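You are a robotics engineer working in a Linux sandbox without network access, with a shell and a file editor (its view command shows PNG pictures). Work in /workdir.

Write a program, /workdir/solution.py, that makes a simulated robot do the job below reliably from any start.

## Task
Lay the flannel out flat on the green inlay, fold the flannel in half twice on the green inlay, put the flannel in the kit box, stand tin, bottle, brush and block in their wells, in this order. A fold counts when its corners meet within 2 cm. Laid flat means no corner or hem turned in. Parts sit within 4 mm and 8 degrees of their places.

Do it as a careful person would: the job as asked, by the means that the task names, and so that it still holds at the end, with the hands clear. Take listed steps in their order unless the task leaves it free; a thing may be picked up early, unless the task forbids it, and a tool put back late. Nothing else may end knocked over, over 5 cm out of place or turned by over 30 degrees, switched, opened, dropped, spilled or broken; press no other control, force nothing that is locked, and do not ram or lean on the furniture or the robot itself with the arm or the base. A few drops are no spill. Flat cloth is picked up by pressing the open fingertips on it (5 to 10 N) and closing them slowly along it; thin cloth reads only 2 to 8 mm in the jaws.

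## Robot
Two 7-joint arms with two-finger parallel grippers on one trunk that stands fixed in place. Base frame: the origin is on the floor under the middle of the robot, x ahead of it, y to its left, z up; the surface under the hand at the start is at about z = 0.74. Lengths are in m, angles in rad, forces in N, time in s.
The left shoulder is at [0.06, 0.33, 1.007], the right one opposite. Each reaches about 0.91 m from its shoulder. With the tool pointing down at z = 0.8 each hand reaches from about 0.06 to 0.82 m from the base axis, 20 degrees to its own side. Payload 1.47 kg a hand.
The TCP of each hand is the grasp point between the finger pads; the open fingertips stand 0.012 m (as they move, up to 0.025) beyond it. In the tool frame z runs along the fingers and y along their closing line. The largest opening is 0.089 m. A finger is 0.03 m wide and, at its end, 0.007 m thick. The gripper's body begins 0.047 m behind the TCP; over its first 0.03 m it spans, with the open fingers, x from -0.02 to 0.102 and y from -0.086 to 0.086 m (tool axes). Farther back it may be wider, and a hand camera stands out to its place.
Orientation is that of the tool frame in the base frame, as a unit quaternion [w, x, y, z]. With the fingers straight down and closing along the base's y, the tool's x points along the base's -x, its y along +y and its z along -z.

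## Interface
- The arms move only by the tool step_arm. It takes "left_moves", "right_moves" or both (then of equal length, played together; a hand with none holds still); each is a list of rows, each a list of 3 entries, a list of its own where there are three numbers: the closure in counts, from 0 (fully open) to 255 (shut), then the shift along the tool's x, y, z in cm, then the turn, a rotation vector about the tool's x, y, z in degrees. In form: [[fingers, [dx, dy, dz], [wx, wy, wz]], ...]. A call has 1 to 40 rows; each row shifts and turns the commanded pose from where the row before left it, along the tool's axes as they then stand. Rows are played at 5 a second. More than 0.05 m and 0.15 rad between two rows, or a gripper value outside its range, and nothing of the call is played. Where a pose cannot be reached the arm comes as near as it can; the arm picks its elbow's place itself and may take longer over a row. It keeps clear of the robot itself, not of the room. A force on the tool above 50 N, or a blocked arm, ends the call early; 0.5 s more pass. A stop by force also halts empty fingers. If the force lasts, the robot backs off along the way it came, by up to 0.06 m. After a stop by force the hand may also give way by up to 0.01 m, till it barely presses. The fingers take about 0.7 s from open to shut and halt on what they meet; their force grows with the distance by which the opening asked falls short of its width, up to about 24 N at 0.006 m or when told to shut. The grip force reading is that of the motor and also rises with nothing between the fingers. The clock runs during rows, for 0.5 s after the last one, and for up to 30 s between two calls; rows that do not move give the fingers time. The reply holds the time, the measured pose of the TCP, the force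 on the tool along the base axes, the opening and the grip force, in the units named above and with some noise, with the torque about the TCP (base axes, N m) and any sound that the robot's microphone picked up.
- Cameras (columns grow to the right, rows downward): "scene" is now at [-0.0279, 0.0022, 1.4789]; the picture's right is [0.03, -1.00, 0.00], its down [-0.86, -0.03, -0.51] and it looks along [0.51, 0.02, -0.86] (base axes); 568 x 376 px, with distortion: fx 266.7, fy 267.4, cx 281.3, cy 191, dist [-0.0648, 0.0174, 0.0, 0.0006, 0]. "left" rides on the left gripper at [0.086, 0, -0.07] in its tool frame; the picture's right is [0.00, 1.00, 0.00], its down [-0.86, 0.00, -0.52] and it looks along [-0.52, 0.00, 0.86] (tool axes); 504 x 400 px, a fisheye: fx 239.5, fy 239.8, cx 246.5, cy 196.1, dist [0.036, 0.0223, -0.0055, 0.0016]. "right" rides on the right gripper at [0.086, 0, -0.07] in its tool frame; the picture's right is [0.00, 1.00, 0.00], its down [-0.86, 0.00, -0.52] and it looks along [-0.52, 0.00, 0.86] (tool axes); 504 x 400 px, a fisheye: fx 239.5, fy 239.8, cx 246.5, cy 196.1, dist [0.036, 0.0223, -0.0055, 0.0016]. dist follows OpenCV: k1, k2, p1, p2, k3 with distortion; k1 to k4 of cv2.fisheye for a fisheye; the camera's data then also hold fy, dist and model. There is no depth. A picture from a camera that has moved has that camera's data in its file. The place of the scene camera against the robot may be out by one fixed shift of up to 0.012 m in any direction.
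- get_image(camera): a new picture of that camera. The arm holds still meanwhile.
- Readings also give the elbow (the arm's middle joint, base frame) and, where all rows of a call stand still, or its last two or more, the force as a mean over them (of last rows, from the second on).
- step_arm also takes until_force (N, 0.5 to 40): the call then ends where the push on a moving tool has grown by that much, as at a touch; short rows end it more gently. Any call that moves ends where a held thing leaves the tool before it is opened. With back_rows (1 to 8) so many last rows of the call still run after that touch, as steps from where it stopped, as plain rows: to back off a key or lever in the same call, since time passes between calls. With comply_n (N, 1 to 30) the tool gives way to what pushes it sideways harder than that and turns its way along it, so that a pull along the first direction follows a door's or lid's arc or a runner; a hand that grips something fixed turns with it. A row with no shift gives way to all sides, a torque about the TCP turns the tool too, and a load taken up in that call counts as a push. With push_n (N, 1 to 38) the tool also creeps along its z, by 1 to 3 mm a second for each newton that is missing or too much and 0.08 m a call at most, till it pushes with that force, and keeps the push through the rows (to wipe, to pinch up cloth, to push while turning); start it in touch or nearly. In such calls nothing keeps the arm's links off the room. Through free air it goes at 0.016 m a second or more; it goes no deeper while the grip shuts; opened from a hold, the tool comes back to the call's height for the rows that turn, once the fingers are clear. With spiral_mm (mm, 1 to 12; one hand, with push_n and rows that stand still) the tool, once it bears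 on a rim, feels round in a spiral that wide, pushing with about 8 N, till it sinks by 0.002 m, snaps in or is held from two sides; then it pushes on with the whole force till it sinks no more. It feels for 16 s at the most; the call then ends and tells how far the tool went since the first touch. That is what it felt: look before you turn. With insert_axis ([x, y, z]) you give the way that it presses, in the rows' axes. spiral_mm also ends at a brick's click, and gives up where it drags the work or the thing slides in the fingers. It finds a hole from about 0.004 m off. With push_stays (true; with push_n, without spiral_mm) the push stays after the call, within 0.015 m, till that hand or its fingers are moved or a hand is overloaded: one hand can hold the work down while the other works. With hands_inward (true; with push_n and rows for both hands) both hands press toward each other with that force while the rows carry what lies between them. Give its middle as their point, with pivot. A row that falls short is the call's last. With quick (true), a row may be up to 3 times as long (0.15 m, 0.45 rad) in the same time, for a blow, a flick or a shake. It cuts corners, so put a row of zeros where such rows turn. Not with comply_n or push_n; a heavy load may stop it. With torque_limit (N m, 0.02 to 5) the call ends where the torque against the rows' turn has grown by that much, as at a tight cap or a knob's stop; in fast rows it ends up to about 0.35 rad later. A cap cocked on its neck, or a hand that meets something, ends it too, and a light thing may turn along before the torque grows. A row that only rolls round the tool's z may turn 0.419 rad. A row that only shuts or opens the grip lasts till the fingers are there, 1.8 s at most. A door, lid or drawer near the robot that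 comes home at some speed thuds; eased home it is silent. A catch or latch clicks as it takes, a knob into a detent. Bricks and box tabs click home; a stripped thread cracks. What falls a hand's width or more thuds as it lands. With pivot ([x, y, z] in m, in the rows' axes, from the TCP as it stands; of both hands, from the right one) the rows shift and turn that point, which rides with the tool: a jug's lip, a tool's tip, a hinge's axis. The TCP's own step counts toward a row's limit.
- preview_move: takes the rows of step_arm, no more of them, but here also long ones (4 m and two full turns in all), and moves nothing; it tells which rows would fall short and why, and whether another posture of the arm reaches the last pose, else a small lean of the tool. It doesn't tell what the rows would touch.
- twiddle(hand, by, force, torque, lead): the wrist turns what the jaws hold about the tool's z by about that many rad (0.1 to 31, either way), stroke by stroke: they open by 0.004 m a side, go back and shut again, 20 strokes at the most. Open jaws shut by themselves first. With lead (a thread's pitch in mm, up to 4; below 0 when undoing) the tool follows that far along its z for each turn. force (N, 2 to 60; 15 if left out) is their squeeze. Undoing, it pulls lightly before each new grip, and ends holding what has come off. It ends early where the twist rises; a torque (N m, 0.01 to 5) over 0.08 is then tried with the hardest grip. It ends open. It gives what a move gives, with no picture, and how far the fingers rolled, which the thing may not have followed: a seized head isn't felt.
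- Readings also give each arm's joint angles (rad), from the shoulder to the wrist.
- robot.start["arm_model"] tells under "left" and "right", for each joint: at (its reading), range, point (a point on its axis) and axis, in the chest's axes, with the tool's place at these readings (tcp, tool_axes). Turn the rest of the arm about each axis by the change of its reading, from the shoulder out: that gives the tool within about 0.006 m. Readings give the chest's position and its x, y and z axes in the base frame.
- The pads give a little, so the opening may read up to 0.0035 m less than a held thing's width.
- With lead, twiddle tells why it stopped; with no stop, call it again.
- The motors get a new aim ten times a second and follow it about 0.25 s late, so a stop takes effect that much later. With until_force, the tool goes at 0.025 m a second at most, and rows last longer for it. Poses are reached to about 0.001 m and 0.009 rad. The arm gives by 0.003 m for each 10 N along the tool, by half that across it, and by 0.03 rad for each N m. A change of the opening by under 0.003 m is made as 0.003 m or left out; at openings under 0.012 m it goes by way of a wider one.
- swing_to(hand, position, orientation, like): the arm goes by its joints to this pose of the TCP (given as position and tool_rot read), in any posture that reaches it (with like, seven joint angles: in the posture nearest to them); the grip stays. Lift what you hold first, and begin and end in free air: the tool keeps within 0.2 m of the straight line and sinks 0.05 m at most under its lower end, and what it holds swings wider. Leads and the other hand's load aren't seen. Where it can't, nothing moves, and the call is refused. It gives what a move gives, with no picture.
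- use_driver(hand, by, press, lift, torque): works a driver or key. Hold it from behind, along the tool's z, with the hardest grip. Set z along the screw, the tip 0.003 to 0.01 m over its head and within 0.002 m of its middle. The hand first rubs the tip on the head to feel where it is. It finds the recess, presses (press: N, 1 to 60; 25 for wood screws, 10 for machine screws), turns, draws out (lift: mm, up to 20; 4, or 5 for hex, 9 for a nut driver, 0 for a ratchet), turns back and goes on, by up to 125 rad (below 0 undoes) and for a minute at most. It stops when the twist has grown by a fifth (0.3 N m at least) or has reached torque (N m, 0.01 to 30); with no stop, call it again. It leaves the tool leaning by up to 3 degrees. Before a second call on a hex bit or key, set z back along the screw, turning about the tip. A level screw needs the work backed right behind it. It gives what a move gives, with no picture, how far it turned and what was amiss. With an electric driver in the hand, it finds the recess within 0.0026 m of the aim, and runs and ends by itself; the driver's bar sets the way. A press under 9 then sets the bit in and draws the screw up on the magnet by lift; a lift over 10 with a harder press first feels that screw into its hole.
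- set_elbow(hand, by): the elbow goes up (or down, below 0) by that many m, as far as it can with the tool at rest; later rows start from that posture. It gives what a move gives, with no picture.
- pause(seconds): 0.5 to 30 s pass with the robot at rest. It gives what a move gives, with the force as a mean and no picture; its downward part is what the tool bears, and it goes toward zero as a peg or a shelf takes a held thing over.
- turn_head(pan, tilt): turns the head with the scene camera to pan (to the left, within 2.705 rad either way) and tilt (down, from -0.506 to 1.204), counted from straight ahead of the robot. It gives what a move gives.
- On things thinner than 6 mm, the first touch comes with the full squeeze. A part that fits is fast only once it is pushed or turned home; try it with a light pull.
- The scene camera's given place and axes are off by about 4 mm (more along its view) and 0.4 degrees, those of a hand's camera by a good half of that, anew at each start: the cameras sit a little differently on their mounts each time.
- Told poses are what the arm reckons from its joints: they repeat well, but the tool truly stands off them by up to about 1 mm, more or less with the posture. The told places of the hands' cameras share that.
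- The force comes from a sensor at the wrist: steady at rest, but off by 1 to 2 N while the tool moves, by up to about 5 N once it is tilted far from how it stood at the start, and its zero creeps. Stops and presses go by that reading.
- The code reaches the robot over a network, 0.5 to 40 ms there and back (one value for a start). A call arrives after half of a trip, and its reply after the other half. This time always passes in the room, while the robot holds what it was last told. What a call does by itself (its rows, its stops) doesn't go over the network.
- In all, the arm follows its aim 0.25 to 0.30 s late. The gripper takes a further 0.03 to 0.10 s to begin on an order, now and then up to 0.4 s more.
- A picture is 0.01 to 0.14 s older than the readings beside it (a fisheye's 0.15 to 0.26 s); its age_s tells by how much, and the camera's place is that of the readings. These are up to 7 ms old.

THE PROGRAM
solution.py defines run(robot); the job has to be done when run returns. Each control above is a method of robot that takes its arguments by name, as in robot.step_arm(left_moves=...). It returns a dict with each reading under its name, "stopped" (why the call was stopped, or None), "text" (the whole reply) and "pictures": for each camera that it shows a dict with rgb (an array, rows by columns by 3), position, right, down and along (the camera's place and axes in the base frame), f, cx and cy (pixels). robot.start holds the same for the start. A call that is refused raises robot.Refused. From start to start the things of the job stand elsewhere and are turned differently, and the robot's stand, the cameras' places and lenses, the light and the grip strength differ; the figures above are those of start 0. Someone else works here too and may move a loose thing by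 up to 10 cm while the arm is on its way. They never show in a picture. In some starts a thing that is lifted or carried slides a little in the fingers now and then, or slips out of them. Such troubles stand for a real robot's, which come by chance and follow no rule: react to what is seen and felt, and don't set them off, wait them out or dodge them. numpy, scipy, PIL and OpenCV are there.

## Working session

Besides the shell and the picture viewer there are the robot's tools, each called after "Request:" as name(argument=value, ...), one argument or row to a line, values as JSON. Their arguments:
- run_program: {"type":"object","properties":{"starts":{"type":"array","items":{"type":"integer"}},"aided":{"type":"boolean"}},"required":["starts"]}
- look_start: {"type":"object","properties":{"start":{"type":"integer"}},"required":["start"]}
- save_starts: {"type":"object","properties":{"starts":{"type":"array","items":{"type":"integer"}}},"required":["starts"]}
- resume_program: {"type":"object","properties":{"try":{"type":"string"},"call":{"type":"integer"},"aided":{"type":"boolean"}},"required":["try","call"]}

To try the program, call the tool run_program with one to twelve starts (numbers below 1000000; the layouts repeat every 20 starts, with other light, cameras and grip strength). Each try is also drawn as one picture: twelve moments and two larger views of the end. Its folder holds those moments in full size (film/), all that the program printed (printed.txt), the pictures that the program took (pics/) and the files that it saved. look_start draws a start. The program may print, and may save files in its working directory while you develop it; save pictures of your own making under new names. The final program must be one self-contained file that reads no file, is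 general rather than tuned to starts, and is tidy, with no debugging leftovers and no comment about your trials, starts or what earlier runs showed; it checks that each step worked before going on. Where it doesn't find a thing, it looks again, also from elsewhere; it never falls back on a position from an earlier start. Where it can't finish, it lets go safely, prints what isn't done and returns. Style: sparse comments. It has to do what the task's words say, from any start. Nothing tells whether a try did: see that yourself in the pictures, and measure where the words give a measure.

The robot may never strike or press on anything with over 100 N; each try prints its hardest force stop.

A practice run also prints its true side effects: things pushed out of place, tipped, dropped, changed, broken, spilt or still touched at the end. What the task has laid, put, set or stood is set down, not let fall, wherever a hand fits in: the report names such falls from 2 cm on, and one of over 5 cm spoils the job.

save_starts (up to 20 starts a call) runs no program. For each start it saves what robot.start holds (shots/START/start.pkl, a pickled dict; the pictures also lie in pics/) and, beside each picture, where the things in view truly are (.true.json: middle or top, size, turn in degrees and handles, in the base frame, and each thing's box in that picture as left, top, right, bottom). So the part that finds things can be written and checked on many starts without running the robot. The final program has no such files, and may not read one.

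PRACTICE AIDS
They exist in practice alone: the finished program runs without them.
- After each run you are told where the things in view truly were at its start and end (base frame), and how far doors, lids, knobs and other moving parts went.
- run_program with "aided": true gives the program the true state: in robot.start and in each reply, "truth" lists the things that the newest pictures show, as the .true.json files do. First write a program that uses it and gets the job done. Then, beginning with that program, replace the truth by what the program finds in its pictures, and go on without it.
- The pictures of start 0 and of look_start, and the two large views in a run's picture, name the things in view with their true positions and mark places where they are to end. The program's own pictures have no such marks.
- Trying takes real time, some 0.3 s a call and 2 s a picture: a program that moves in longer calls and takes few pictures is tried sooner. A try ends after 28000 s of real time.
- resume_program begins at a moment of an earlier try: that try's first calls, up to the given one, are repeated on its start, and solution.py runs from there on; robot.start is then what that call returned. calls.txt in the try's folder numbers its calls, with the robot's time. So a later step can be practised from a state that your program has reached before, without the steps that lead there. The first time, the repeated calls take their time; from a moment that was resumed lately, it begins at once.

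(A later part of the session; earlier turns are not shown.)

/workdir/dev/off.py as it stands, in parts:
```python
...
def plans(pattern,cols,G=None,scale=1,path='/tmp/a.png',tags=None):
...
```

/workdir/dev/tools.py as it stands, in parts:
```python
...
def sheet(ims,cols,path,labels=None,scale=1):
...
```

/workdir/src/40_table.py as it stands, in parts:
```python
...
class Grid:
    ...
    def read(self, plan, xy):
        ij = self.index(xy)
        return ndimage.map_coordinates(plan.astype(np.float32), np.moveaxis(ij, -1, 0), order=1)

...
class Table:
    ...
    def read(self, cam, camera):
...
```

Request:
run_program(
  starts=[0,1,2,3,4,5,6,7,8,9],
  aided=true,
)

```text
start 0: the program ran to its end; ended at 1080 s after 473 calls; force stops 0; side effects: none; picture: runs/022_start0/film.png
truly, at the start (base frame, m): flannel middle [0.469, 0.105, 0.756], its own corners [[0.581, 0.131, 0.741], [0.478, 0.104, 0.74], [0.302, 0.063, 0.741], [0.522, 0.137, 0.749]], 26% lying open; green inlay top [0.47, 0.1, 0.74], turned -90.0 degrees; kit box top [0.343, -0.265, 0.746], turned -109.0 degrees; kit box middle [0.374, -0.276, 0.755], turned -109.0 degrees; polish tin middle [0.623, -0.325, 0.763], turned 105.0 degrees; cleaner bottle middle [0.623, -0.41, 0.751], turned -173.0 degrees; round brush middle [0.633, -0.209, 0.773], turned 112.0 degrees; buffing block middle [0.606, -0.16, 0.776], turned -126.0 degrees; small goods board middle [0.614, -0.243, 0.743], turned -82.0 degrees
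truly, at the end (base frame, m): flannel middle [0.495, 0.074, 0.746], its own corners [[0.515, 0.229, 0.744], [0.406, 0.033, 0.762], [0.546, -0.115, 0.752], [0.416, 0.098, 0.742]], 38% lying open; green inlay top [0.47, 0.1, 0.74], turned -90.0 degrees; kit box top [0.343, -0.265, 0.746], turned -109.0 degrees; kit box middle [0.374, -0.276, 0.755], turned -109.0 degrees; polish tin middle [0.623, -0.325, 0.763], turned 105.0 degrees; cleaner bottle middle [0.623, -0.41, 0.751], turned -173.0 degrees; round brush middle [0.633, -0.209, 0.773], turned 112.0 degrees; buffing block middle [0.606, -0.16, 0.776], turned -126.0 degrees; small goods board middle [0.614, -0.243, 0.743], turned -82.0 degrees; purple t-shirt middle [0.463, 0.68, 0.772], its own corners (two of the hem, then the upper outer ends) [[0.384, 0.675, 0.741], [0.456, 0.684, 0.741], [0.512, 0.581, 0.741], [0.408, 0.756, 0.741]], the middle of its top edge [0.547, 0.657, 0.745], 20% lying open
Not done: the flannel does not lie flat

start 1: the program ran to its end; ended at 1012 s after 462 calls; force stops 5, the hardest at 53 N; side effects: none; picture: runs/022_start1/film.png
truly, at the start (base frame, m): flannel middle [0.405, 0.153, 0.754], its own corners [[0.519, 0.179, 0.741], [0.415, 0.157, 0.741], [0.26, 0.087, 0.741], [0.404, 0.235, 0.741]], 26% lying open; green inlay top [0.47, 0.15, 0.74], turned -90.0 degrees; kit box top [0.419, -0.174, 0.746], turned 92.0 degrees; kit box middle [0.386, -0.175, 0.755], turned 92.0 degrees; polish tin middle [0.634, -0.228, 0.763], turned 42.0 degrees; cleaner bottle middle [0.584, -0.308, 0.782], turned 58.0 degrees; round brush middle [0.615, -0.119, 0.773], turned -27.0 degrees; buffing block middle [0.632, -0.071, 0.776], turned 8.0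 degrees; small goods board middle [0.606, -0.189, 0.743], turned -88.0 degrees
truly, at the end (base frame, m): flannel middle [0.487, 0.163, 0.753], its own corners [[0.529, 0.377, 0.754], [0.41, 0.149, 0.766], [0.493, -0.051, 0.754], [0.401, 0.182, 0.748]], 48% lying open; green inlay top [0.47, 0.15, 0.74], turned -90.0 degrees; kit box top [0.475, 0.009, 0.746], turned 85.0 degrees; kit box middle [0.442, 0.012, 0.755], turned 85.0 degrees; polish tin middle [0.654, -0.234, 0.763], turned 29.0 degrees; cleaner bottle middle [0.587, -0.3, 0.782], turned 44.0 degrees; round brush middle [0.662, -0.124, 0.773], turned -41.0 degrees; buffing block middle [0.686, -0.08, 0.776], turned -5.0 degrees; small goods board middle [0.637, -0.191, 0.743], turned -103.0 degrees; purple t-shirt middle [0.463, 0.73, 0.772], its own corners (two of the hem, then the upper outer ends) [[0.384, 0.725, 0.741], [0.456, 0.734, 0.741], [0.512, 0.631, 0.741], [0.408, 0.806, 0.741]], the middle of its top edge [0.547, 0.707, 0.745], 20% lying open
Not done: the flannel does not lie flat

start 2: the program ran to its end; ended at 1087 s after 467 calls; force stops 0; side effects: none; picture: runs/022_start2/film.png
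truly, at the start (base frame, m): flannel middle [0.479, -0.01, 0.754], its own corners [[0.618, -0.016, 0.742], [0.493, -0.021, 0.741], [0.353, -0.102, 0.741], [0.458, 0.07, 0.741]], 28% lying open; green inlay top [0.52, 0.05, 0.74], turned -90.0 degrees; kit box top [0.391, -0.314, 0.746], turned -89.0 degrees; kit box middle [0.424, -0.314, 0.755], turned -89.0 degrees; polish tin middle [0.621, -0.355, 0.763], turned -112.0 degrees; cleaner bottle middle [0.616, -0.471, 0.751], turned -3.0 degrees; round brush middle [0.646, -0.253, 0.773], turned -109.0 degrees; buffing block middle [0.586, -0.203, 0.767], turned 92.0 degrees; small goods board middle [0.64, -0.31, 0.743], turned -90.0 degrees
truly, at the end (base frame, m): flannel middle [0.477, 0.047, 0.743], its own corners [[0.394, 0.215, 0.742], [0.569, 0.159, 0.746], [0.572, -0.122, 0.741], [0.361, -0.083, 0.741]], 75% lying open; green inlay top [0.52, 0.05, 0.74], turned -90.0 degrees; kit box top [0.391, -0.314, 0.746], turned -89.0 degrees; kit box middle [0.424, -0.314, 0.755], turned -89.0 degrees; polish tin middle [0.621, -0.355, 0.763], turned -112.0 degrees; cleaner bottle middle [0.616, -0.471, 0.751], turned -3.0 degrees; round brush middle [0.646, -0.253, 0.773], turned -109.0 degrees; buffing block middle [0.586, -0.203, 0.767], turned 92.0 degrees; small goods board middle [0.64, -0.31, 0.743], turned -90.0 degrees; purple t-shirt middle [0.513, 0.63, 0.772], its own corners (two of the hem, then the upper outer ends) [[0.434, 0.625, 0.741], [0.506, 0.634, 0.741], [0.562, 0.531, 0.741], [0.458, 0.706, 0.741]], the middle of its top edge [0.597, 0.607, 0.745], 20% lying open
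Not done: the flannel does not lie flat

start 3: the program ran to its end; ended at 1059 s after 477 calls; force stops 0; side effects: none; picture: runs/022_start3/film.png
truly, at the start (base frame, m): flannel middle [0.432, 0.085, 0.758], its own corners [[0.535, 0.14, 0.748], [0.467, 0.081, 0.74], [0.329, -0.033, 0.741], [0.382, 0.193, 0.741]], 28% lying open; green inlay top [0.47, 0.15, 0.74], turned -90.0 degrees; kit box top [0.366, -0.334, 0.746], turned -25.0 degrees; kit box middle [0.38, -0.304, 0.755], turned -25.0 degrees; polish tin middle [0.608, -0.277, 0.763], turned -91.0 degrees; cleaner bottle middle [0.577, -0.347, 0.782], turned 173.0 degrees; round brush middle [0.608, -0.205, 0.773], turned -91.0 degrees; buffing block middle [0.597, -0.08, 0.77], turned -178.0 degrees; small goods board middle [0.608, -0.241, 0.743], turned -91.0 degrees
truly, at the end (base frame, m): flannel middle [0.506, 0.169, 0.745], its own corners [[0.54, -0.051, 0.741], [0.373, 0.136, 0.741], [0.551, 0.346, 0.751], [0.441, 0.215, 0.756]], 47% lying open; green inlay top [0.47, 0.15, 0.74], turned -90.0 degrees; kit box top [0.366, -0.334, 0.746], turned -25.0 degrees; kit box middle [0.38, -0.304, 0.755], turned -25.0 degrees; polish tin middle [0.608, -0.277, 0.763], turned -91.0 degrees; cleaner bottle middle [0.577, -0.347, 0.782], turned 173.0 degrees; round brush middle [0.608, -0.205, 0.773], turned -91.0 degrees; buffing block middle [0.597, -0.08, 0.77], turned -178.0 degrees; small goods board middle [0.608, -0.241, 0.743], turned -91.0 degrees; purple t-shirt middle [0.463, 0.73, 0.772], its own corners (two of the hem, then the upper outer ends) [[0.384, 0.725, 0.741], [0.456, 0.734, 0.741], [0.512, 0.631, 0.741], [0.408, 0.806, 0.741]], the middle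 of its top edge [0.547, 0.707, 0.745], 20% lying open
Not done: the flannel does not lie flat

start 4: the program ran to its end; ended at 1082 s after 469 calls; force stops 0; side effects: none; picture: runs/022_start4/film.png
truly, at the start (base frame, m): flannel middle [0.395, 0.075, 0.756], its own corners [[0.509, 0.09, 0.752], [0.406, 0.073, 0.74], [0.253, 0.061, 0.741], [0.433, 0.121, 0.747]], 27% lying open; green inlay top [0.47, 0.1, 0.74], turned -90.0 degrees; kit box top [0.363, -0.247, 0.746], turned 176.0 degrees; kit box middle [0.361, -0.28, 0.755], turned 176.0 degrees; polish tin middle [0.542, -0.3, 0.76], turned -94.0 degrees; cleaner bottle middle [0.544, -0.203, 0.776], turned 0.0 degrees; round brush middle [0.667, -0.386, 0.757], turned -93.0 degrees; buffing block middle [0.65, -0.088, 0.752], turned 164.0 degrees; small goods board middle [0.59, -0.26, 0.743], turned -90.0 degrees
truly, at the end (base frame, m): flannel middle [0.511, 0.133, 0.747], its own corners [[0.55, -0.087, 0.76], [0.419, 0.146, 0.748], [0.51, 0.322, 0.741], [0.416, 0.123, 0.767]], 31% lying open; green inlay top [0.47, 0.1, 0.74], turned -90.0 degrees; kit box top [0.363, -0.247, 0.746], turned 176.0 degrees; kit box middle [0.361, -0.28, 0.755], turned 176.0 degrees; polish tin middle [0.542, -0.3, 0.76], turned -94.0 degrees; cleaner bottle middle [0.544, -0.203, 0.776], turned 0.0 degrees; round brush middle [0.667, -0.386, 0.757], turned -93.0 degrees; buffing block middle [0.65, -0.088, 0.752], turned 164.0 degrees; small goods board middle [0.59, -0.26, 0.743], turned -90.0 degrees; purple t-shirt middle [0.463, 0.68, 0.772], its own corners (two of the hem, then the upper outer ends) [[0.384, 0.675, 0.741], [0.456, 0.684, 0.741], [0.512, 0.581, 0.741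], [0.408, 0.756, 0.741]], the middle of its top edge [0.547, 0.657, 0.745], 20% lying open
Not done: the flannel does not lie flat

start 5: the program ran to its end; ended at 1241 s after 558 calls; force stops 0; side effects: none; picture: runs/022_start5/film.png
truly, at the start (base frame, m): flannel middle [0.578, -0.015, 0.757], its own corners [[0.679, 0.05, 0.741], [0.576, 0.007, 0.741], [0.438, -0.137, 0.741], [0.609, 0.041, 0.742]], 30% lying open; green inlay top [0.57, 0.05, 0.74], turned -90.0 degrees; kit box top [0.436, -0.372, 0.746], turned -89.0 degrees; kit box middle [0.469, -0.371, 0.755], turned -89.0 degrees; polish tin middle [0.704, -0.337, 0.763], turned 31.0 degrees; cleaner bottle middle [0.629, -0.424, 0.766], turned 43.0 degrees; round brush middle [0.716, -0.267, 0.773], turned 93.0 degrees; buffing block middle [0.612, -0.218, 0.752], turned -102.0 degrees; small goods board middle [0.696, -0.318, 0.743], turned -93.0 degrees
truly, at the end (base frame, m): flannel middle [0.553, -0.029, 0.745], its own corners [[0.652, 0.171, 0.743], [0.445, 0.028, 0.745], [0.462, -0.227, 0.742], [0.662, -0.091, 0.741]], 75% lying open; green inlay top [0.57, 0.05, 0.74], turned -90.0 degrees; kit box top [0.436, -0.372, 0.746], turned -89.0 degrees; kit box middle [0.469, -0.371, 0.755], turned -89.0 degrees; polish tin middle [0.704, -0.337, 0.763], turned 31.0 degrees; cleaner bottle middle [0.629, -0.424, 0.766], turned 43.0 degrees; round brush middle [0.716, -0.267, 0.773], turned 93.0 degrees; buffing block middle [0.614, -0.219, 0.752], turned -103.0 degrees; small goods board middle [0.696, -0.318, 0.743], turned -93.0 degrees; purple t-shirt middle [0.563, 0.629, 0.772], its own corners (two of the hem, then the upper outer ends) [[0.484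, 0.625, 0.741], [0.556, 0.633, 0.741], [0.612, 0.531, 0.741], [0.508, 0.706, 0.741]], the middle of its top edge [0.647, 0.607, 0.745], 20% lying open
Not done: the flannel does not lie flat

start 6: the program ran to its end; ended at 1591 s after 662 calls; force stops 0; side effects: none; picture: runs/022_start6/film.png
truly, at the start (base frame, m): flannel middle [0.563, 0.195, 0.757], its own corners [[0.664, 0.249, 0.741], [0.554, 0.23, 0.741], [0.406, 0.108, 0.741], [0.604, 0.249, 0.762]], 29% lying open; green inlay top [0.62, 0.2, 0.74], turned -90.0 degrees; kit box top [0.543, -0.209, 0.746], turned 5.0 degrees; kit box middle [0.54, -0.176, 0.755], turned 5.0 degrees; polish tin middle [0.721, -0.193, 0.763], turned -84.0 degrees; cleaner bottle middle [0.751, -0.273, 0.782], turned -163.0 degrees; round brush middle [0.74, -0.13, 0.773], turned 84.0 degrees; buffing block middle [0.731, -0.077, 0.776], turned -7.0 degrees; small goods board middle [0.717, -0.158, 0.743], turned -84.0 degrees
truly, at the end (base frame, m): flannel middle [0.665, 0.192, 0.748], its own corners [[0.681, -0.025, 0.745], [0.574, 0.175, 0.755], [0.689, 0.397, 0.742], [0.583, 0.213, 0.741]], 33% lying open; green inlay top [0.62, 0.2, 0.74], turned -90.0 degrees; kit box top [0.543, -0.209, 0.746], turned 5.0 degrees; kit box middle [0.54, -0.176, 0.755], turned 5.0 degrees; polish tin middle [0.721, -0.193, 0.763], turned -84.0 degrees; cleaner bottle middle [0.751, -0.273, 0.782], turned -163.0 degrees; round brush middle [0.74, -0.13, 0.773], turned 84.0 degrees; buffing block middle [0.731, -0.077, 0.776], turned -7.0 degrees; small goods board middle [0.717, -0.158, 0.743], turned -84.0 degrees; purple t-shirt middle [0.613, 0.78, 0.772], its own corners (two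 of the hem, then the upper outer ends) [[0.534, 0.775, 0.741], [0.606, 0.784, 0.741], [0.662, 0.681, 0.741], [0.558, 0.856, 0.741]], the middle of its top edge [0.697, 0.757, 0.745], 20% lying open
Not done: the flannel does not lie flat

start 7: the program ran to its end; ended at 1065 s after 467 calls; force stops 0; side effects: none; picture: runs/022_start7/film.png
truly, at the start (base frame, m): flannel middle [0.433, 0.14, 0.756], its own corners [[0.543, 0.164, 0.741], [0.435, 0.138, 0.741], [0.283, 0.102, 0.741], [0.439, 0.207, 0.741]], 25% lying open; green inlay top [0.47, 0.15, 0.74], turned -90.0 degrees; kit box top [0.402, -0.146, 0.746], turned 175.0 degrees; kit box middle [0.4, -0.179, 0.755], turned 175.0 degrees; polish tin middle [0.594, -0.255, 0.763], turned -42.0 degrees; cleaner bottle middle [0.598, -0.379, 0.751], turned -172.0 degrees; round brush middle [0.594, -0.171, 0.773], turned -83.0 degrees; buffing block middle [0.576, -0.051, 0.752], turned 109.0 degrees; small goods board middle [0.598, -0.207, 0.743], turned -83.0 degrees
truly, at the end (base frame, m): flannel middle [0.507, 0.218, 0.746], its own corners [[0.527, 0.007, 0.746], [0.44, 0.234, 0.745], [0.521, 0.425, 0.741], [0.387, 0.229, 0.752]], 36% lying open; green inlay top [0.47, 0.15, 0.74], turned -90.0 degrees; kit box top [0.402, -0.146, 0.746], turned 175.0 degrees; kit box middle [0.4, -0.179, 0.755], turned 175.0 degrees; polish tin middle [0.594, -0.255, 0.763], turned -42.0 degrees; cleaner bottle middle [0.598, -0.379, 0.751], turned -172.0 degrees; round brush middle [0.594, -0.171, 0.773], turned -83.0 degrees; buffing block middle [0.576, -0.051, 0.752], turned 109.0 degrees; small goods board middle [0.598, -0.207, 0.743], turned -83.0 degrees; purple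 t-shirt middle [0.463, 0.73, 0.772], its own corners (two of the hem, then the upper outer ends) [[0.384, 0.725, 0.741], [0.456, 0.734, 0.741], [0.512, 0.631, 0.741], [0.408, 0.806, 0.741]], the middle of its top edge [0.547, 0.707, 0.745], 20% lying open
Not done: the flannel does not lie flat

start 8: the program ran to its end; ended at 1107 s after 481 calls; force stops 1, the hardest at 50 N; side effects: none; picture: runs/022_start8/film.png
truly, at the start (base frame, m): flannel middle [0.505, 0.189, 0.755], its own corners [[0.61, 0.185, 0.741], [0.507, 0.177, 0.741], [0.357, 0.114, 0.741], [0.549, 0.271, 0.741]], 30% lying open; green inlay top [0.52, 0.2, 0.74], turned -90.0 degrees; kit box top [0.423, -0.146, 0.746], turned -177.0 degrees; kit box middle [0.425, -0.179, 0.755], turned -177.0 degrees; polish tin middle [0.626, -0.235, 0.763], turned 130.0 degrees; cleaner bottle middle [0.721, -0.258, 0.751], turned -88.0 degrees; round brush middle [0.633, -0.134, 0.773], turned -20.0 degrees; buffing block middle [0.63, -0.048, 0.776], turned 11.0 degrees; small goods board middle [0.644, -0.16, 0.743], turned -88.0 degrees
truly, at the end (base frame, m): flannel middle [0.528, 0.174, 0.746], its own corners [[0.575, 0.356, 0.755], [0.424, 0.177, 0.747], [0.58, -0.027, 0.758], [0.414, 0.169, 0.753]], 44% lying open; green inlay top [0.52, 0.2, 0.74], turned -90.0 degrees; kit box top [0.423, -0.146, 0.746], turned -177.0 degrees; kit box middle [0.425, -0.179, 0.755], turned -177.0 degrees; polish tin middle [0.626, -0.235, 0.763], turned 130.0 degrees; cleaner bottle middle [0.721, -0.258, 0.751], turned -88.0 degrees; round brush middle [0.633, -0.134, 0.773], turned -20.0 degrees; buffing block middle [0.63, -0.048, 0.776], turned 11.0 degrees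; small goods board middle [0.644, -0.16, 0.743], turned -88.0 degrees; purple t-shirt middle [0.513, 0.78, 0.772], its own corners (two of the hem, then the upper outer ends) [[0.434, 0.775, 0.741], [0.506, 0.784, 0.741], [0.562, 0.681, 0.741], [0.458, 0.856, 0.741]], the middle of its top edge [0.597, 0.757, 0.745], 20% lying open
Not done: the flannel does not lie flat

start 9: the program ran to its end; ended at 1048 s after 482 calls; force stops 1, the hardest at 50 N; side effects: none; picture: runs/022_start9/film.png
truly, at the start (base frame, m): flannel middle [0.455, 0.167, 0.756], its own corners [[0.557, 0.209, 0.741], [0.467, 0.186, 0.741], [0.318, 0.086, 0.741], [0.462, 0.243, 0.741]], 29% lying open; green inlay top [0.52, 0.2, 0.74], turned -90.0 degrees; kit box top [0.442, -0.126, 0.746], turned -167.0 degrees; kit box middle [0.449, -0.158, 0.755], turned -167.0 degrees; polish tin middle [0.657, -0.292, 0.762], turned 2.0 degrees; cleaner bottle middle [0.714, -0.059, 0.751], turned 91.0 degrees; round brush middle [0.669, -0.108, 0.773], turned -78.0 degrees; buffing block middle [0.64, -0.06, 0.776], turned -90.0 degrees; small goods board middle [0.64, -0.16, 0.743], turned -90.0 degrees
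truly, at the end (base frame, m): flannel middle [0.443, 0.24, 0.744], its own corners [[0.379, 0.1, 0.741], [0.324, 0.352, 0.74], [0.578, 0.348, 0.741], [0.574, 0.108, 0.749]], 75% lying open; green inlay top [0.52, 0.2, 0.74], turned -90.0 degrees; kit box top [0.454, -0.094, 0.746], turned -171.0 degrees; kit box middle [0.46, -0.126, 0.755], turned -171.0 degrees; polish tin middle [0.657, -0.292, 0.762], turned 2.0 degrees; cleaner bottle middle [0.714, -0.059, 0.751], turned 91.0 degrees; round brush middle [0.669, -0.108, 0.773], turned -78.0 degrees; buffing block middle [0.64, -0.06, 0.776], turned -90.0 degrees; small goods board middle [0.64, -0.16, 0.743], turned -90.0 degrees; purple t-shirt middle [0.513, 0.78, 0.772], its own corners (two of the hem, then the upper outer ends) [[0.434, 0.775, 0.741], [0.506, 0.784, 0.741], [0.562, 0.681, 0.741], [0.458, 0.856, 0.741]], the middle of its top edge [0.597, 0.757, 0.745], 20% lying open
Not done: the flannel does not lie flat
```

```bash
cd /workdir; for n in 0 2; do echo == $n; grep -E "^(VIEW|DRAW|SPREAD|LAID|PINCH|GOFAIL|GONE|MOVED|ABANDON|SQUARE_UP|FLATTEN|FOLD|FOLDED|INTO_BOX|INBOX|FETCH|CRASH|END)" runs/022_start$n/log.txt | head -60 | cut -c1-150; done
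```

```text
== 0
VIEW 45 area 0.27 sides [191, 239, 349, 45] diag [369, 201] blunt 70 stray 20 | open 0.26 d [106, 181, 232, 60, 287, 56]
PINCH 50 True [0.0032]
DRAW 51 True
PINCH 60 True [0.0023]
DRAW 62 True
PINCH 69 True [0.002]
LAID 74 True 0.33
VIEW 77 area 0.52 sides [412, 8, 293, 324] diag [418, 294] blunt 18 stray 22 | open 0.51 d [295, 268, 245, 251, 391, 52]
SPREAD ([0.33, 0.11], [0.54, -0.11], [134, 134], -1)
PINCH 84 True [0.0095, 0.002]
LAID 89 True 0.252
VIEW 92 area 0.67 sides [220, 241, 295, 271] diag [393, 323] blunt 19 stray 35 | open 0.64 d [294, 251, 248, 127, 362, 267]
SPREAD ([0.28, 0.22], [0.55, 0.2], [356, 356], 1)
PINCH 99 True [0.0023, 0.002]
LAID 104 True 0.259
VIEW 107 area 0.88 sides [282, 284, 310, 286] diag [427, 394] blunt 9 stray 11 | open 0.85 d [272, 297, 270, 300, 410, 397]
SPREAD ([0.26, 0.26], [0.26, -0.04], [89, 89], -1)
PINCH 113 True [0.0104, 0.002]
LAID 118 True 0.284
VIEW 121 area 0.86 sides [311, 270, 310, 262] diag [408, 410] blunt 15 stray 12 | open 0.83 d [260, 306, 251, 285, 379, 402]
SPREAD ([0.55, 0.22], [0.53, -0.09], [86, 86], 1)
PINCH 128 True [0.0023, 0.002]
LAID 133 True 0.276
VIEW 136 area 0.87 sides [282, 311, 257, 311] diag [422, 400] blunt 13 stray 10 | open 0.84 d [264, 302, 210, 297, 348, 412]
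SPREAD ([0.27, 0.23], [0.29, -0.08], [93, 93], -1)
PINCH 143 True [0.002, 0.002]
LAID 148 True 0.265
VIEW 151 area 0.78 sides [315, 235, 312, 238] diag [394, 391] blunt 4 stray 8 | open 0.73 d [167, 309, 181, 311, 349, 362]
PINCH 156 True [0.0029]
DRAW 157 True
PINCH 164 True [0.002]
LAID 169 True 0.287
VIEW 172 area 0.64 sides [226, 317, 178, 304] diag [393, 345] blunt 14 stray 14 | open 0.62 d [203, 311, 92, 301, 391, 251]
SPREAD ([0.33, 0.2], [0.38, -0.11], [99, 99], -1)
PINCH 179 True [0.002, 0.0023]
LAID 183 True 0.278
VIEW 186 area 0.87 sides [264, 306, 272, 313] diag [414, 405] blunt 4 stray 5 | open 0.82 d [266, 290, 240, 306, 397, 384]
SPREAD ([0.55, 0.24], [0.56, -0.06], [91, 91], 1)
PINCH 192 True [0.0029, 0.002]
LAID 196 True 0.28
VIEW 199 area 0.97 sides [302, 305, 301, 318] diag [435, 432] blunt 14 stray 10 | open 0.93 d [271, 307, 300, 308, 425, 413]
SPREAD ([0.28, 0.24], [0.26, -0.06], [86, 86], -1)
PINCH 205 True [0.002, 0.0023]
LAID 209 True 0.28
VIEW 212 area 0.92 sides [297, 311, 271, 314] diag [435, 408] blunt 8 stray 23 | open 0.9 d [287, 288, 304, 312, 433, 408]
SPREAD ([0.53, 0.26], [0.55, -0.05], [94, 94], 1)
PINCH 218 True [0.0029, 0.0023]
LAID 222 True 0.281
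VIEW 225 area 0.95 sides [298, 308, 294, 317] diag [434, 427] blunt 9 stray 9 | open 0.92 d [277, 309, 294, 311, 432, 410]
SPREAD ([0.28, 0.23], [0.27, -0.08], [89, 89], -1)
PINCH 231 True [0.0092, 0.0088]
LAID 236 True 0.275
VIEW 239 area 0.88 sides [274, 311, 269, 314] diag [419, 408] blunt 6 stray 14 | open 0.85 d [280, 277, 283, 315, 425, 391]
PINCH 244 True [0.002]
DRAW 245 True
PINCH 252 True [0.0101]
LAID 257 True 0.266
VIEW 260 area 0.90 sides [286, 317, 292, 284] diag [423, 410] blunt 23 stray 16 | open 0.87 d [270, 295, 303, 289, 434, 382]
SPREAD ([0.57, -0.05], [0.27, -0.08], [6, 6], 1)
PINCH 267 True [0.0023, 0.0065]
== 2
VIEW 40 area 0.29 sides [279, 166, 35, 360] diag [377, 177] blunt 83 stray 30 | open 0.28 d [125, 162, 202, 182, 279, 97]
PINCH 45 True [0.002]
DRAW 47 True
PINCH 54 True [0.0024]
LAID 59 True 0.31
VIEW 62 area 0.76 sides [306, 309, 169, 337] diag [441, 343] blunt 8 stray 9 | open 0.74 d [306, 301, 290, 156, 446, 212]
SPREAD ([0.33, 0.08], [0.44, -0.21], [111, 111], -1)
PINCH 68 True [0.002, 0.0088]
LAID 72 True 0.278
VIEW 75 area 0.88 sides [311, 311, 239, 305] diag [428, 394] blunt 7 stray 22 | open 0.86 d [297, 308, 305, 253, 441, 378]
SPREAD ([0.62, 0.19], [0.57, -0.11], [82, 82], 1)
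PINCH 81 True [0.002, 0.002]
LAID 86 True 0.277
VIEW 89 area 0.86 sides [275, 315, 258, 308] diag [425, 394] blunt 6 stray 6 | open 0.84 d [313, 260, 307, 211, 419, 354]
SPREAD ([0.32, 0.15], [0.34, -0.16], [93, 93], -1)
PINCH 95 True [0.002, 0.0088]
LAID 99 True 0.285
VIEW 102 area 0.86 sides [285, 314, 248, 308] diag [426, 391] blunt 5 stray 7 | open 0.83 d [291, 288, 309, 239, 421, 376]
SPREAD ([0.61, 0.18], [0.58, -0.12], [83, 83], 1)
PINCH 108 True [0.002, 0.002]
LAID 112 True 0.279
VIEW 115 area 0.80 sides [262, 316, 237, 302] diag [411, 382] blunt 5 stray 6 | open 0.78 d [313, 212, 305, 203, 394, 349]
SPREAD ([0.34, 0.16], [0.35, -0.15], [92, 92], -1)
PINCH 121 True [0.002, 0.002]
LAID 125 True 0.285
VIEW 128 area 0.75 sides [234, 314, 230, 312] diag [398, 380] blunt 9 stray 11 | open 0.73 d [305, 164, 312, 159, 359, 338]
PINCH 133 True [0.0027]
DRAW 134 True
PINCH 141 True [0.0075]
LAID 146 True 0.303
VIEW 149 area 0.76 sides [280, 313, 186, 323] diag [419, 361] blunt 5 stray 12 | open 0.74 d [316, 262, 287, 132, 417, 250]
SPREAD ([0.34, 0.12], [0.42, -0.18], [106, 106], -1)
PINCH 159 True [0.002, 0.0085]
LAID 163 True 0.28
VIEW 166 area 0.84 sides [274, 305, 254, 313] diag [433, 378] blunt 14 stray 16 | open 0.81 d [310, 203, 295, 270, 430, 329]
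SPREAD ([0.59, 0.2], [0.58, -0.1], [89, 89], 1)
PINCH 172 True [0.002, 0.0024]
LAID 176 True 0.284
VIEW 179 area 0.79 sides [259, 317, 233, 304] diag [407, 384] blunt 6 stray 5 | open 0.77 d [314, 211, 289, 175, 379, 333]
SPREAD ([0.34, 0.16], [0.37, -0.16], [96, 96], -1)
PINCH 185 True [0.0024, 0.002]
LAID 189 True 0.289
VIEW 192 area 0.81 sides [228, 312, 267, 317] diag [417, 381] blunt 11 stray 8 | open 0.79 d [313, 206, 297, 176, 381, 336]
SPREAD ([0.59, 0.19], [0.56, -0.12], [86, 86], 1)
PINCH 198 True [0.0024, 0.0027]
LAID 202 True 0.282
VIEW 205 area 0.81 sides [260, 319, 237, 307] diag [411, 388] blunt 13 stray 10 | open 0.78 d [314, 222, 293, 195, 390, 345]
SPREAD ([0.34, 0.16], [0.37, -0.16], [94, 94], -1)
PINCH 211 True [0.002, 0.0088]
LAID 215 True 0.288
VIEW 218 area 0.83 sides [262, 307, 250, 317] diag [406, 401] blunt 15 stray 11 | open 0.81 d [308, 199, 294, 225, 386, 349]
PINCH 223 True [0.002]
DRAW 224 True
PINCH 234 True [0.0044]
DRAW 236 True
PINCH 243 True [0.0027]
LAID 248 True 0.285
VIEW 251 area 0.33 sides [388, 100, 177, 305] diag [457, 163] blunt 50 stray 13 | open 0.32 d [158, 262, 293, 143, 401, 36]
PINCH 256 True [0.0024]
DRAW 257 True
```

```bash
cd /workdir && cat dev/off.py && ls runs/022_start2 | head -50 && cat dev/e6.py && cat dev/e5.py
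```

```text
import glob
for f in sorted(glob.glob('/workdir/src/*.py')): exec(open(f).read())
exec(open('/workdir/dev/tools.py').read().replace("exec(open('/workdir/dev/cam.py').read())",""))
class Fake:
    Refused=Exception
    def __init__(s,i): s.start=pickle.load(open(f'/workdir/shots/{i}/start.pkl','rb'))
    def get_image(s,camera): return {'pictures':s.start['pictures']}
def plan_img(grid,cam,z=0.74): return np.ascontiguousarray(np.clip(grid.warp(cam,cam.rgb,z),0,255).astype(np.uint8)[::-1,::-1,::-1])
def ppx(grid,xy):
    ij=grid.index(xy); return (int(round(grid.shape[1]-1-ij[1])),int(round(grid.shape[0]-1-ij[0])))
def plans(pattern,cols,G=None,scale=1,path='/tmp/a.png',tags=None):
    "ortho views of saved pictures with true corners"
    ims=[];lb=[]
    for run in sorted(glob.glob(pattern),key=lambda s:int(s.split('start')[-1])):
        n=int(run.split('start')[-1]); g=np.array(truth(n%20)['green inlay']['top'][:2]); grid=Grid(g-[0.27,0.27],g+[0.25,0.29],0.002); row=[]
        for f,d in pk(run+'/p*.pkl'):
            tag=f.split('_')[-1][:-4]
            if tags and not any(tag.startswith(x) for x in tags): continue
            c=Cam(d['pic']); im=plan_img(grid,c)
            if tag=='taut': im=cv2.resize(c.rgb[:,60:460,::-1],grid.shape[::-1])
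            else:
              for x in d['truth'] or []:
                if x['name']=='flannel':
                    for k,p in enumerate(x['own_corners']): cv2.circle(im,ppx(grid,p),4,(0,0,255),1); cv2.putText(im,str(k),np.add(ppx(grid,p),4),0,0.4,(255,0,0))
            row.append((im,f.split('start')[1][:-4] if tag!='start' else str(n)))
        row=row[:cols]; row+=[(np.zeros((9,9,3),np.uint8),'')]*(cols-len(row))
        ims+=[r[0] for r in row]; lb+=[r[1] for r in row]
    return ims,lb
def replay(run):
    "table with calibration from a survey run, and a reader of its pictures"
    n=int(run.split('start')[-1])%20; f=Fake(n); rig=Rig(f); t=Table(rig); t.survey(t.read(Cam(f.start['pictures']['scene']),'scene'))
    def rd(d):
        rig.now=d['last']; return t.read(Cam(d['pic']),d['cam'])
    t.fit_mounts([(d['cam'],rd(d)) for f,d in pk(run+'/p*_cal*.pkl')])
    return t,rd
calls.txt
film
film.png
log.txt
p003_cal.pkl
p005_cal.pkl
p007_cal.pkl
p009_cal.pkl
p011_cal.pkl
p013_cal.pkl
p015_cal.pkl
p018_cal.pkl
p020_cal.pkl
p022_cal.pkl
p024_cal.pkl
p026_cal.pkl
p028_cal.pkl
p030_cal.pkl
p033_survey.pkl
p035_survey.pkl
p037_survey.pkl
p040_over.pkl
p042_close.pkl
p049_cone.pkl
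p051_close.pkl
p062_over.pkl
p064_close.pkl
p065_close.pkl
p075_over.pkl
p077_close.pkl
p078_close.pkl
p089_over.pkl
p091_close.pkl
p092_close.pkl
p102_over.pkl
p104_close.pkl
p105_close.pkl
p115_over.pkl
p117_close.pkl
p118_close.pkl
p128_over.pkl
p130_close.pkl
p136_cone.pkl
p138_close.pkl
p149_over.pkl
p152_close.pkl
p153_close.pkl
p166_over.pkl
p168_close.pkl
p169_close.pkl
def run(robot):
    rig,t=boot(robot,8); G=t.mid; T=t.z; sg={'left':1,'right':-1}
    def overview(tag):
        p=at(G+[-0.11,0],T+0.36); q=at(G+[-0.1,-0.27],T+0.24)
        rig.fly({'left':[(p,aim(0,(13,0)),0.03)],'right':[(q,aim(0),0.03)]}); snap(rig,'left',tag); return corners()
    def spots(a,b,mid,ins,side=0.014):
        e=unit(a-b); n=across(e); n*=np.sign(n@(mid-a))
        return {'left':a-e*side+n*ins,'right':b+e*side+n*ins},bearing(e),n
    def pinch(P,hd,W):
        R={h:rig.easy(h,at(P[h],T+0.03),hd,toward(hd)) for h in P}
        rig.fly({h:[(at(P[h],T+0.11),R[h],W)] for h in P})
        tipz=lambda h: at(P[h],T+0.004)-TIP*R[h][:,2]+UP*0.015*abs(R[h][2,0])
        rig.move({h:[(tipz(h)+UP*0.03,R[h],W),(tipz(h),None)] for h in P},step=0.03)
        snap(rig,'right','down')
        rig.call('step_arm',push_n=7,**{h+'_moves':[[counts(w),[0,0,0],[0,0,0]] for w in [W,W,0,0]] for h in P})
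        for h in P: rig.opening[h]=0.0
        rig.move({h:[(rig.place(h)+UP*0.015,None)] for h in P})
        snap(rig,'right','pinched'); corners()
    snap(rig,'left','x'); C=corners()[:,:2]
    o=np.argsort(C[:,0]); near=sorted(o[:2],key=lambda k:-C[k,1]); W=0.03
    P,hd,n=spots(C[near[0]],C[near[1]],C.mean(0),0.020); pinch(P,hd,W)
    s=norm(rig.place('left')-rig.place('right')); x1=G[0]+0.12; y=G[1]
    def along(L): return {h:[(p,rig.easy(h,p,90)) for x,z in L for p in [at([x,y+sg[h]*s/2],T+z)]] for h in HANDS}
    rig.move(along([(x1-0.2,0.2),(x1-0.1,0.36),(x1,0.35)]),step=0.04); corners(); snap(rig,'scene','taut')
    rig.move(along([(x1-0.01,0.30),(x1-0.11,0.19),(x1-0.22,0.08),(x1-0.31,0.032)]),step=0.035); corners(); snap(rig,'right','laid')
    rig.call('step_arm',push_n=5,**{h+'_moves':[[counts(w),(rig.axes(h).T@[dx,0,0]).tolist(),[0,0,0]] for w,dx in [(0,0),(0,0),(0.014,-0.7),(0.022,-0.4),(0.03,-0.4),(0.038,-0.4),(0.038,0)]] for h in HANDS})
    for h in HANDS: rig.opening[h]=0.038
    snap(rig,'right','open'); corners()
    rig.move({h:[(rig.place(h)+[0.0,0,0.08],None)] for h in HANDS}); snap(rig,'right','up')
    C=overview('flat')[:,:2]
    o=np.argsort(C[:,0]); near=sorted(o[:2],key=lambda k:-C[k,1]); far=sorted(o[2:],key=lambda k:-C[k,1])
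    P,hd,n=spots(C[far[0]],C[far[1]],C.mean(0),0.005); Q,hq,_=spots(C[near[0]],C[near[1]],C.mean(0),0.012); pinch(P,hd,W)
    us=np.linspace(0,1,9)[1:]; D=norm(P['left']-Q['left'])
    rig.move({h:[(at(P[h]+(Q[h]-P[h])*(1-np.cos(np.pi*u))/2,T+0.027+0.005*u+D*0.40*np.sin(np.pi*u)),aim(hd)) for u in us] for h in HANDS},step=0.03); corners()
    snap(rig,'right','over')
    rig.move({h:[(None,None,0.03)] for h in HANDS},rest=1); snap(rig,'right','open'); corners()
    rig.move({h:[(rig.place(h)+at(n*0.04,0),None)] for h in HANDS},step=0.015); snap(rig,'right','swept'); corners()
    rig.move({h:[(rig.place(h)+[0.0,0,0.08],None)] for h in HANDS}); snap(rig,'right','up')
    C=overview('fold')
def run(robot):
    STATE['truth']=robot.start['truth']; L=layout(robot); rig=Rig(robot); t=Table(rig)
    t.survey(t.read(Cam(robot.start['pictures']['scene']),'scene')); G=t.mid; T=t.z
    W,SH,NR=[(0.03,0.6,2),(0.04,0.6,3),(0.03,0.9,0),(0.03,0.9,3)][L%4]; log('variant',W,SH,NR)
    def parkway(h):
        p=at([G[0]-0.06,G[1]+(0.27 if h=='left' else -0.27)],T+0.24); return (p,rig.easy(h,p,90))
    def overview(h,xy,tag):
        p=at(xy+[0,0.03],T+0.35); o='right' if h=='left' else 'left'
        ways={h:[(p,rig.easy(h,p,90),0.03)]}
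        if rig.opening[o]>0: ways[o]=[parkway(o)]
        rig.fly(ways); STATE['tag']=tag; cam=t.look(h); corners()
        return Shape(t.grid,cloth_plan(t,cam)[0])
    def refine(shape,h,tip):
        STATE['tag']='close'; m,known=cloth_plan(t,t.look(h))
        near=known&(np.linalg.norm(t.grid.xy-tip,axis=-1)<0.09)
        s=Shape(t.grid,largest(np.where(near,m,shape.mask)))
        c=min(s.tips(),key=lambda c:norm(c[0]-tip))
        return s,(c[0] if norm(c[0]-tip)<0.03 else tip)
    def pinch(shape,spots):
        "spots: hand -> (tip, heading)"
        R={h:rig.easy(h,at(p,T+0.03),hd,toward(hd)) for h,(p,hd) in spots.items()}
        ok=rig.fly({h:[(at(p,T+0.11),R[h],W)] for h,(p,hd) in spots.items()})
        if not ok: log('NOT THERE'); return False
        P={}
        for h,(p,hd) in spots.items():
            shape,p=refine(shape,h,p); P[h]=shape.pinch_near(p,across(toward(hd)),W,SH)
            C=corners(False); k=np.argmin(np.linalg.norm(C[:,:2]-p,axis=1)); log('   tip',h,p,'corner',k,norm(C[k,:2]-p),'inset',norm(P[h]-p),'lean',aim_of(R[h])[1])
        todo=list(spots)
        for attempt in range(3):
            tipz=lambda h: at(P[h],T+0.004)-TIP*R[h][:,2]+UP*0.015*abs(R[h][2,0])
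            rig.move({h:[(tipz(h)+UP*0.03,R[h],W),(tipz(h),None)] for h in todo},step=0.03)
            rows=[W,W]+list(np.linspace(W,0.014,NR+1)[1:])+[0,0]
            rig.call('step_arm',push_n=7,**{h+'_moves':[[counts(w),[0,0,0],[0,0,0]] for w in rows] for h in todo})
            for h in todo: rig.opening[h]=0.0
            rig.move({h:[(rig.place(h)+UP*0.015,None)] for h in todo})
            log('   PINCH',attempt,{h:rig.width(h) for h in todo})
            todo=[h for h in todo if rig.width(h)<0.0012]
            if not todo: return True
            for h in todo: P[h]=P[h]+0.008*unit(shape.mid-P[h])
        return False
    def release(hands,d):
        rig.move({h:[(None,None,0.025),(rig.place(h)+at(d*0.02,0.02),None),(rig.place(h)+at(d*0.03,0.1),None)] for h in hands})
    def stretch_lay(span):
        x0,y=G[0]-0.21,G[1]+0.0
        e=bearing(rig.place('left')-rig.place('right')); hd={h:90+wrap(aim_of(rig.axes(h))[0]-e) for h in HANDS}; sg={'left':1,'right':-1}
        def way(x,s,z): return {h:(p,rig.easy(h,p,hd[h])) for h in HANDS for p in [at([x,y+sg[h]*s/2],T+z)]}
        def along(L): return {h:[w[h] for w in L] for h in HANDS}
        s=max(0.17,span-0.02)
        ways=along([{h:(rig.place(h)+UP*0.12,None) for h in HANDS},way(x0,s,0.39)])
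        log('   gap',rig.rehearse(rig.route(ways))[0])
        if rig.move(ways,step=0.04): return False
        why=rig.move(along([way(x0,0.45,0.39)]),step=0.02,until_force=2.0); corners(); snap(rig,'scene','taut')
        if why and 'left the tool' in why: return False
        s=norm(rig.place('left')-rig.place('right'))-0.008; log('   span',span,s)
        rig.move(along([way(x0-0.02,s,0.33),way(x0+0.10,s,0.20),way(x0+0.23,s,0.08),way(x0+0.34,s,0.032)]),step=0.035)
        return True
    shape=overview('left',G,'start')
    for n in range(2):
        tips=shape.tips()
        tip,inw,ang=min(tips,key=lambda c:shape.cover(c[0],0.05)+0.05*sum(0<norm(c[0]-o[0])<0.07 for o in tips)) if n==0 else max(tips,key=lambda c:norm(c[0]-A))
        az=rig.azimuth('left',tip); hd=bearing(-inw); flip=0
        if abs(wrap(hd-az))>160: hd+=180; flip=180
        if not pinch(shape,{'left':(tip,hd)}): return
        a=G+[-0.17,-0.16]; d=toward(58); hd=58+flip
        pts=[at(a,T+0.47),at(a+d*0.40,T+0.07),at(a+d*0.47,T+0.036)]
        rig.move({'left':[(rig.place('left')+UP*0.15,None)]+[(p,rig.easy('left',p,hd)) for p in pts]},step=0.04)
        A=rig.place('left')[:2]
        p=at(A-d*0.31+[0,-0.05],T+0.27); rig.fly({'right':[(p,rig.easy('right',p,-60),0.03)]})
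        STATE['tag']='cone'; shape=Shape(t.grid,cloth_plan(t,t.look('right'))[0]); corners()
        rs=[norm(c[0]-A) for c in shape.tips(150)]; log('   radii',np.array(rs))
        if max(rs)>0.36: break
        release(['left'],d); shape=overview('left',G,'again')
    c=min(shape.tips(150),key=lambda c:abs(norm(c[0]-A)-0.285)*2+shape.cover(c[0],0.04))
    e=bearing(A-c[0])
    if not pinch(shape,{'right':(c[0],e)}): return
    span=norm(rig.place('left')-rig.place('right'))
    for n in range(3):
        stretch_lay(span); release(HANDS,toward(0))
        shape=overview('left',G+[-0.03,0],'laid%d'%n)
        if n==2 or true('flannel')['lies_open']>0.97: break
        tips=[c for c in shape.tips(125)]
        def cost(a,b):
            m=(a[0]+b[0])/2
            return abs(norm(a[0]-b[0])-SIDE)*3+m[0]*1.5+abs(a[2]-90)/200+abs(b[2]-90)/200+(norm(a[0]-b[0])<0.19)
        a,b=min([(a,b) for a in tips for b in tips if a[0][1]>b[0][1]],key=lambda ab:cost(*ab))
        e=bearing(a[0]-b[0]); log('   pair',a[0],b[0],norm(a[0]-b[0]))
        hl=e if abs(wrap(e-rig.azimuth('left',a[0])))<160 else e+180
        if not pinch(shape,{'left':(a[0],hl),'right':(b[0],e)}): return
        span=norm(rig.place('left')-rig.place('right'))
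```

```bash
cd /workdir && cat dev/tools.py && python3 -c "
exec(open('dev/off.py').read())
ims,lb=plans('runs/022_start[02]',12,tags=['over'])
sheet(ims,6,lb,1.0) if False else None
import inspect
print(len(ims))
"
```

```text
import sys,json,pickle,glob,os
import numpy as np, cv2
exec(open('/workdir/dev/cam.py').read())
def loadpic(path):
    path=path.replace('.png','')
    d=json.load(open(path+'.json')); d['rgb']=cv2.imread(path+'.png')[...,::-1].copy(); return d
def truth(i):
    T={}
    for cam in ['scene','left','right']:
        for t in json.load(open(f'/workdir/shots/{i}/pics/000_{cam}.true.json'))['things']:
            T.setdefault(t['name']+(' top' if 'top' in t and t['name']=='kit box' else ''),t)
    return T
def ortho(c,x0,x1,y0,y1,res,z=0.74):
    X,Y=np.meshgrid(np.arange(x1,x0,-res),np.arange(y1,y0,-res),indexing='ij')
    uv=c.project(np.stack([X,Y,X*0+z],-1)).astype(np.float32)
    return cv2.remap(c.rgb,uv[...,0],uv[...,1],cv2.INTER_CUBIC)[...,::-1].copy()
def sheet(ims,cols,path,labels=None,scale=1):
    ims=[cv2.resize(i,None,fx=scale,fy=scale,interpolation=cv2.INTER_AREA if scale<1 else cv2.INTER_CUBIC) if scale!=1 else i.copy() for i in ims]
    h=max(i.shape[0] for i in ims); w=max(i.shape[1] for i in ims)
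    rows=(len(ims)+cols-1)//cols
    out=np.zeros((rows*h,cols*w,3),np.uint8)
    for k,i in enumerate(ims):
        if i.ndim==2: i=cv2.cvtColor(i,cv2.COLOR_GRAY2BGR)
        if labels: cv2.putText(i,str(labels[k]),(3,14),0,0.5,(0,0,255),1,cv2.LINE_AA)
        out[k//cols*h:k//cols*h+i.shape[0],k%cols*w:k%cols*w+i.shape[1]]=i
    cv2.imwrite(path,out)
def pk(pattern):
    return [(f,pickle.load(open(f,'rb'))) for f in sorted(glob.glob(pattern))]
def pksheet(pattern,cols,scale=1,path='/tmp/a.png'):
    L=pk(pattern); sheet([d['pic']['rgb'][...,::-1] for f,d in L],cols,path,[f.split('start')[-1][:-4] for f,d in L],scale)
24
```

```bash
cd /workdir && python3 -c "
exec(open('dev/off.py').read())
ims,lb=plans('runs/022_start[02]',12,tags=['over'])
sheet(ims,6,'/tmp/a.png',lb,1.0)
"
```

```text
(no output)
```

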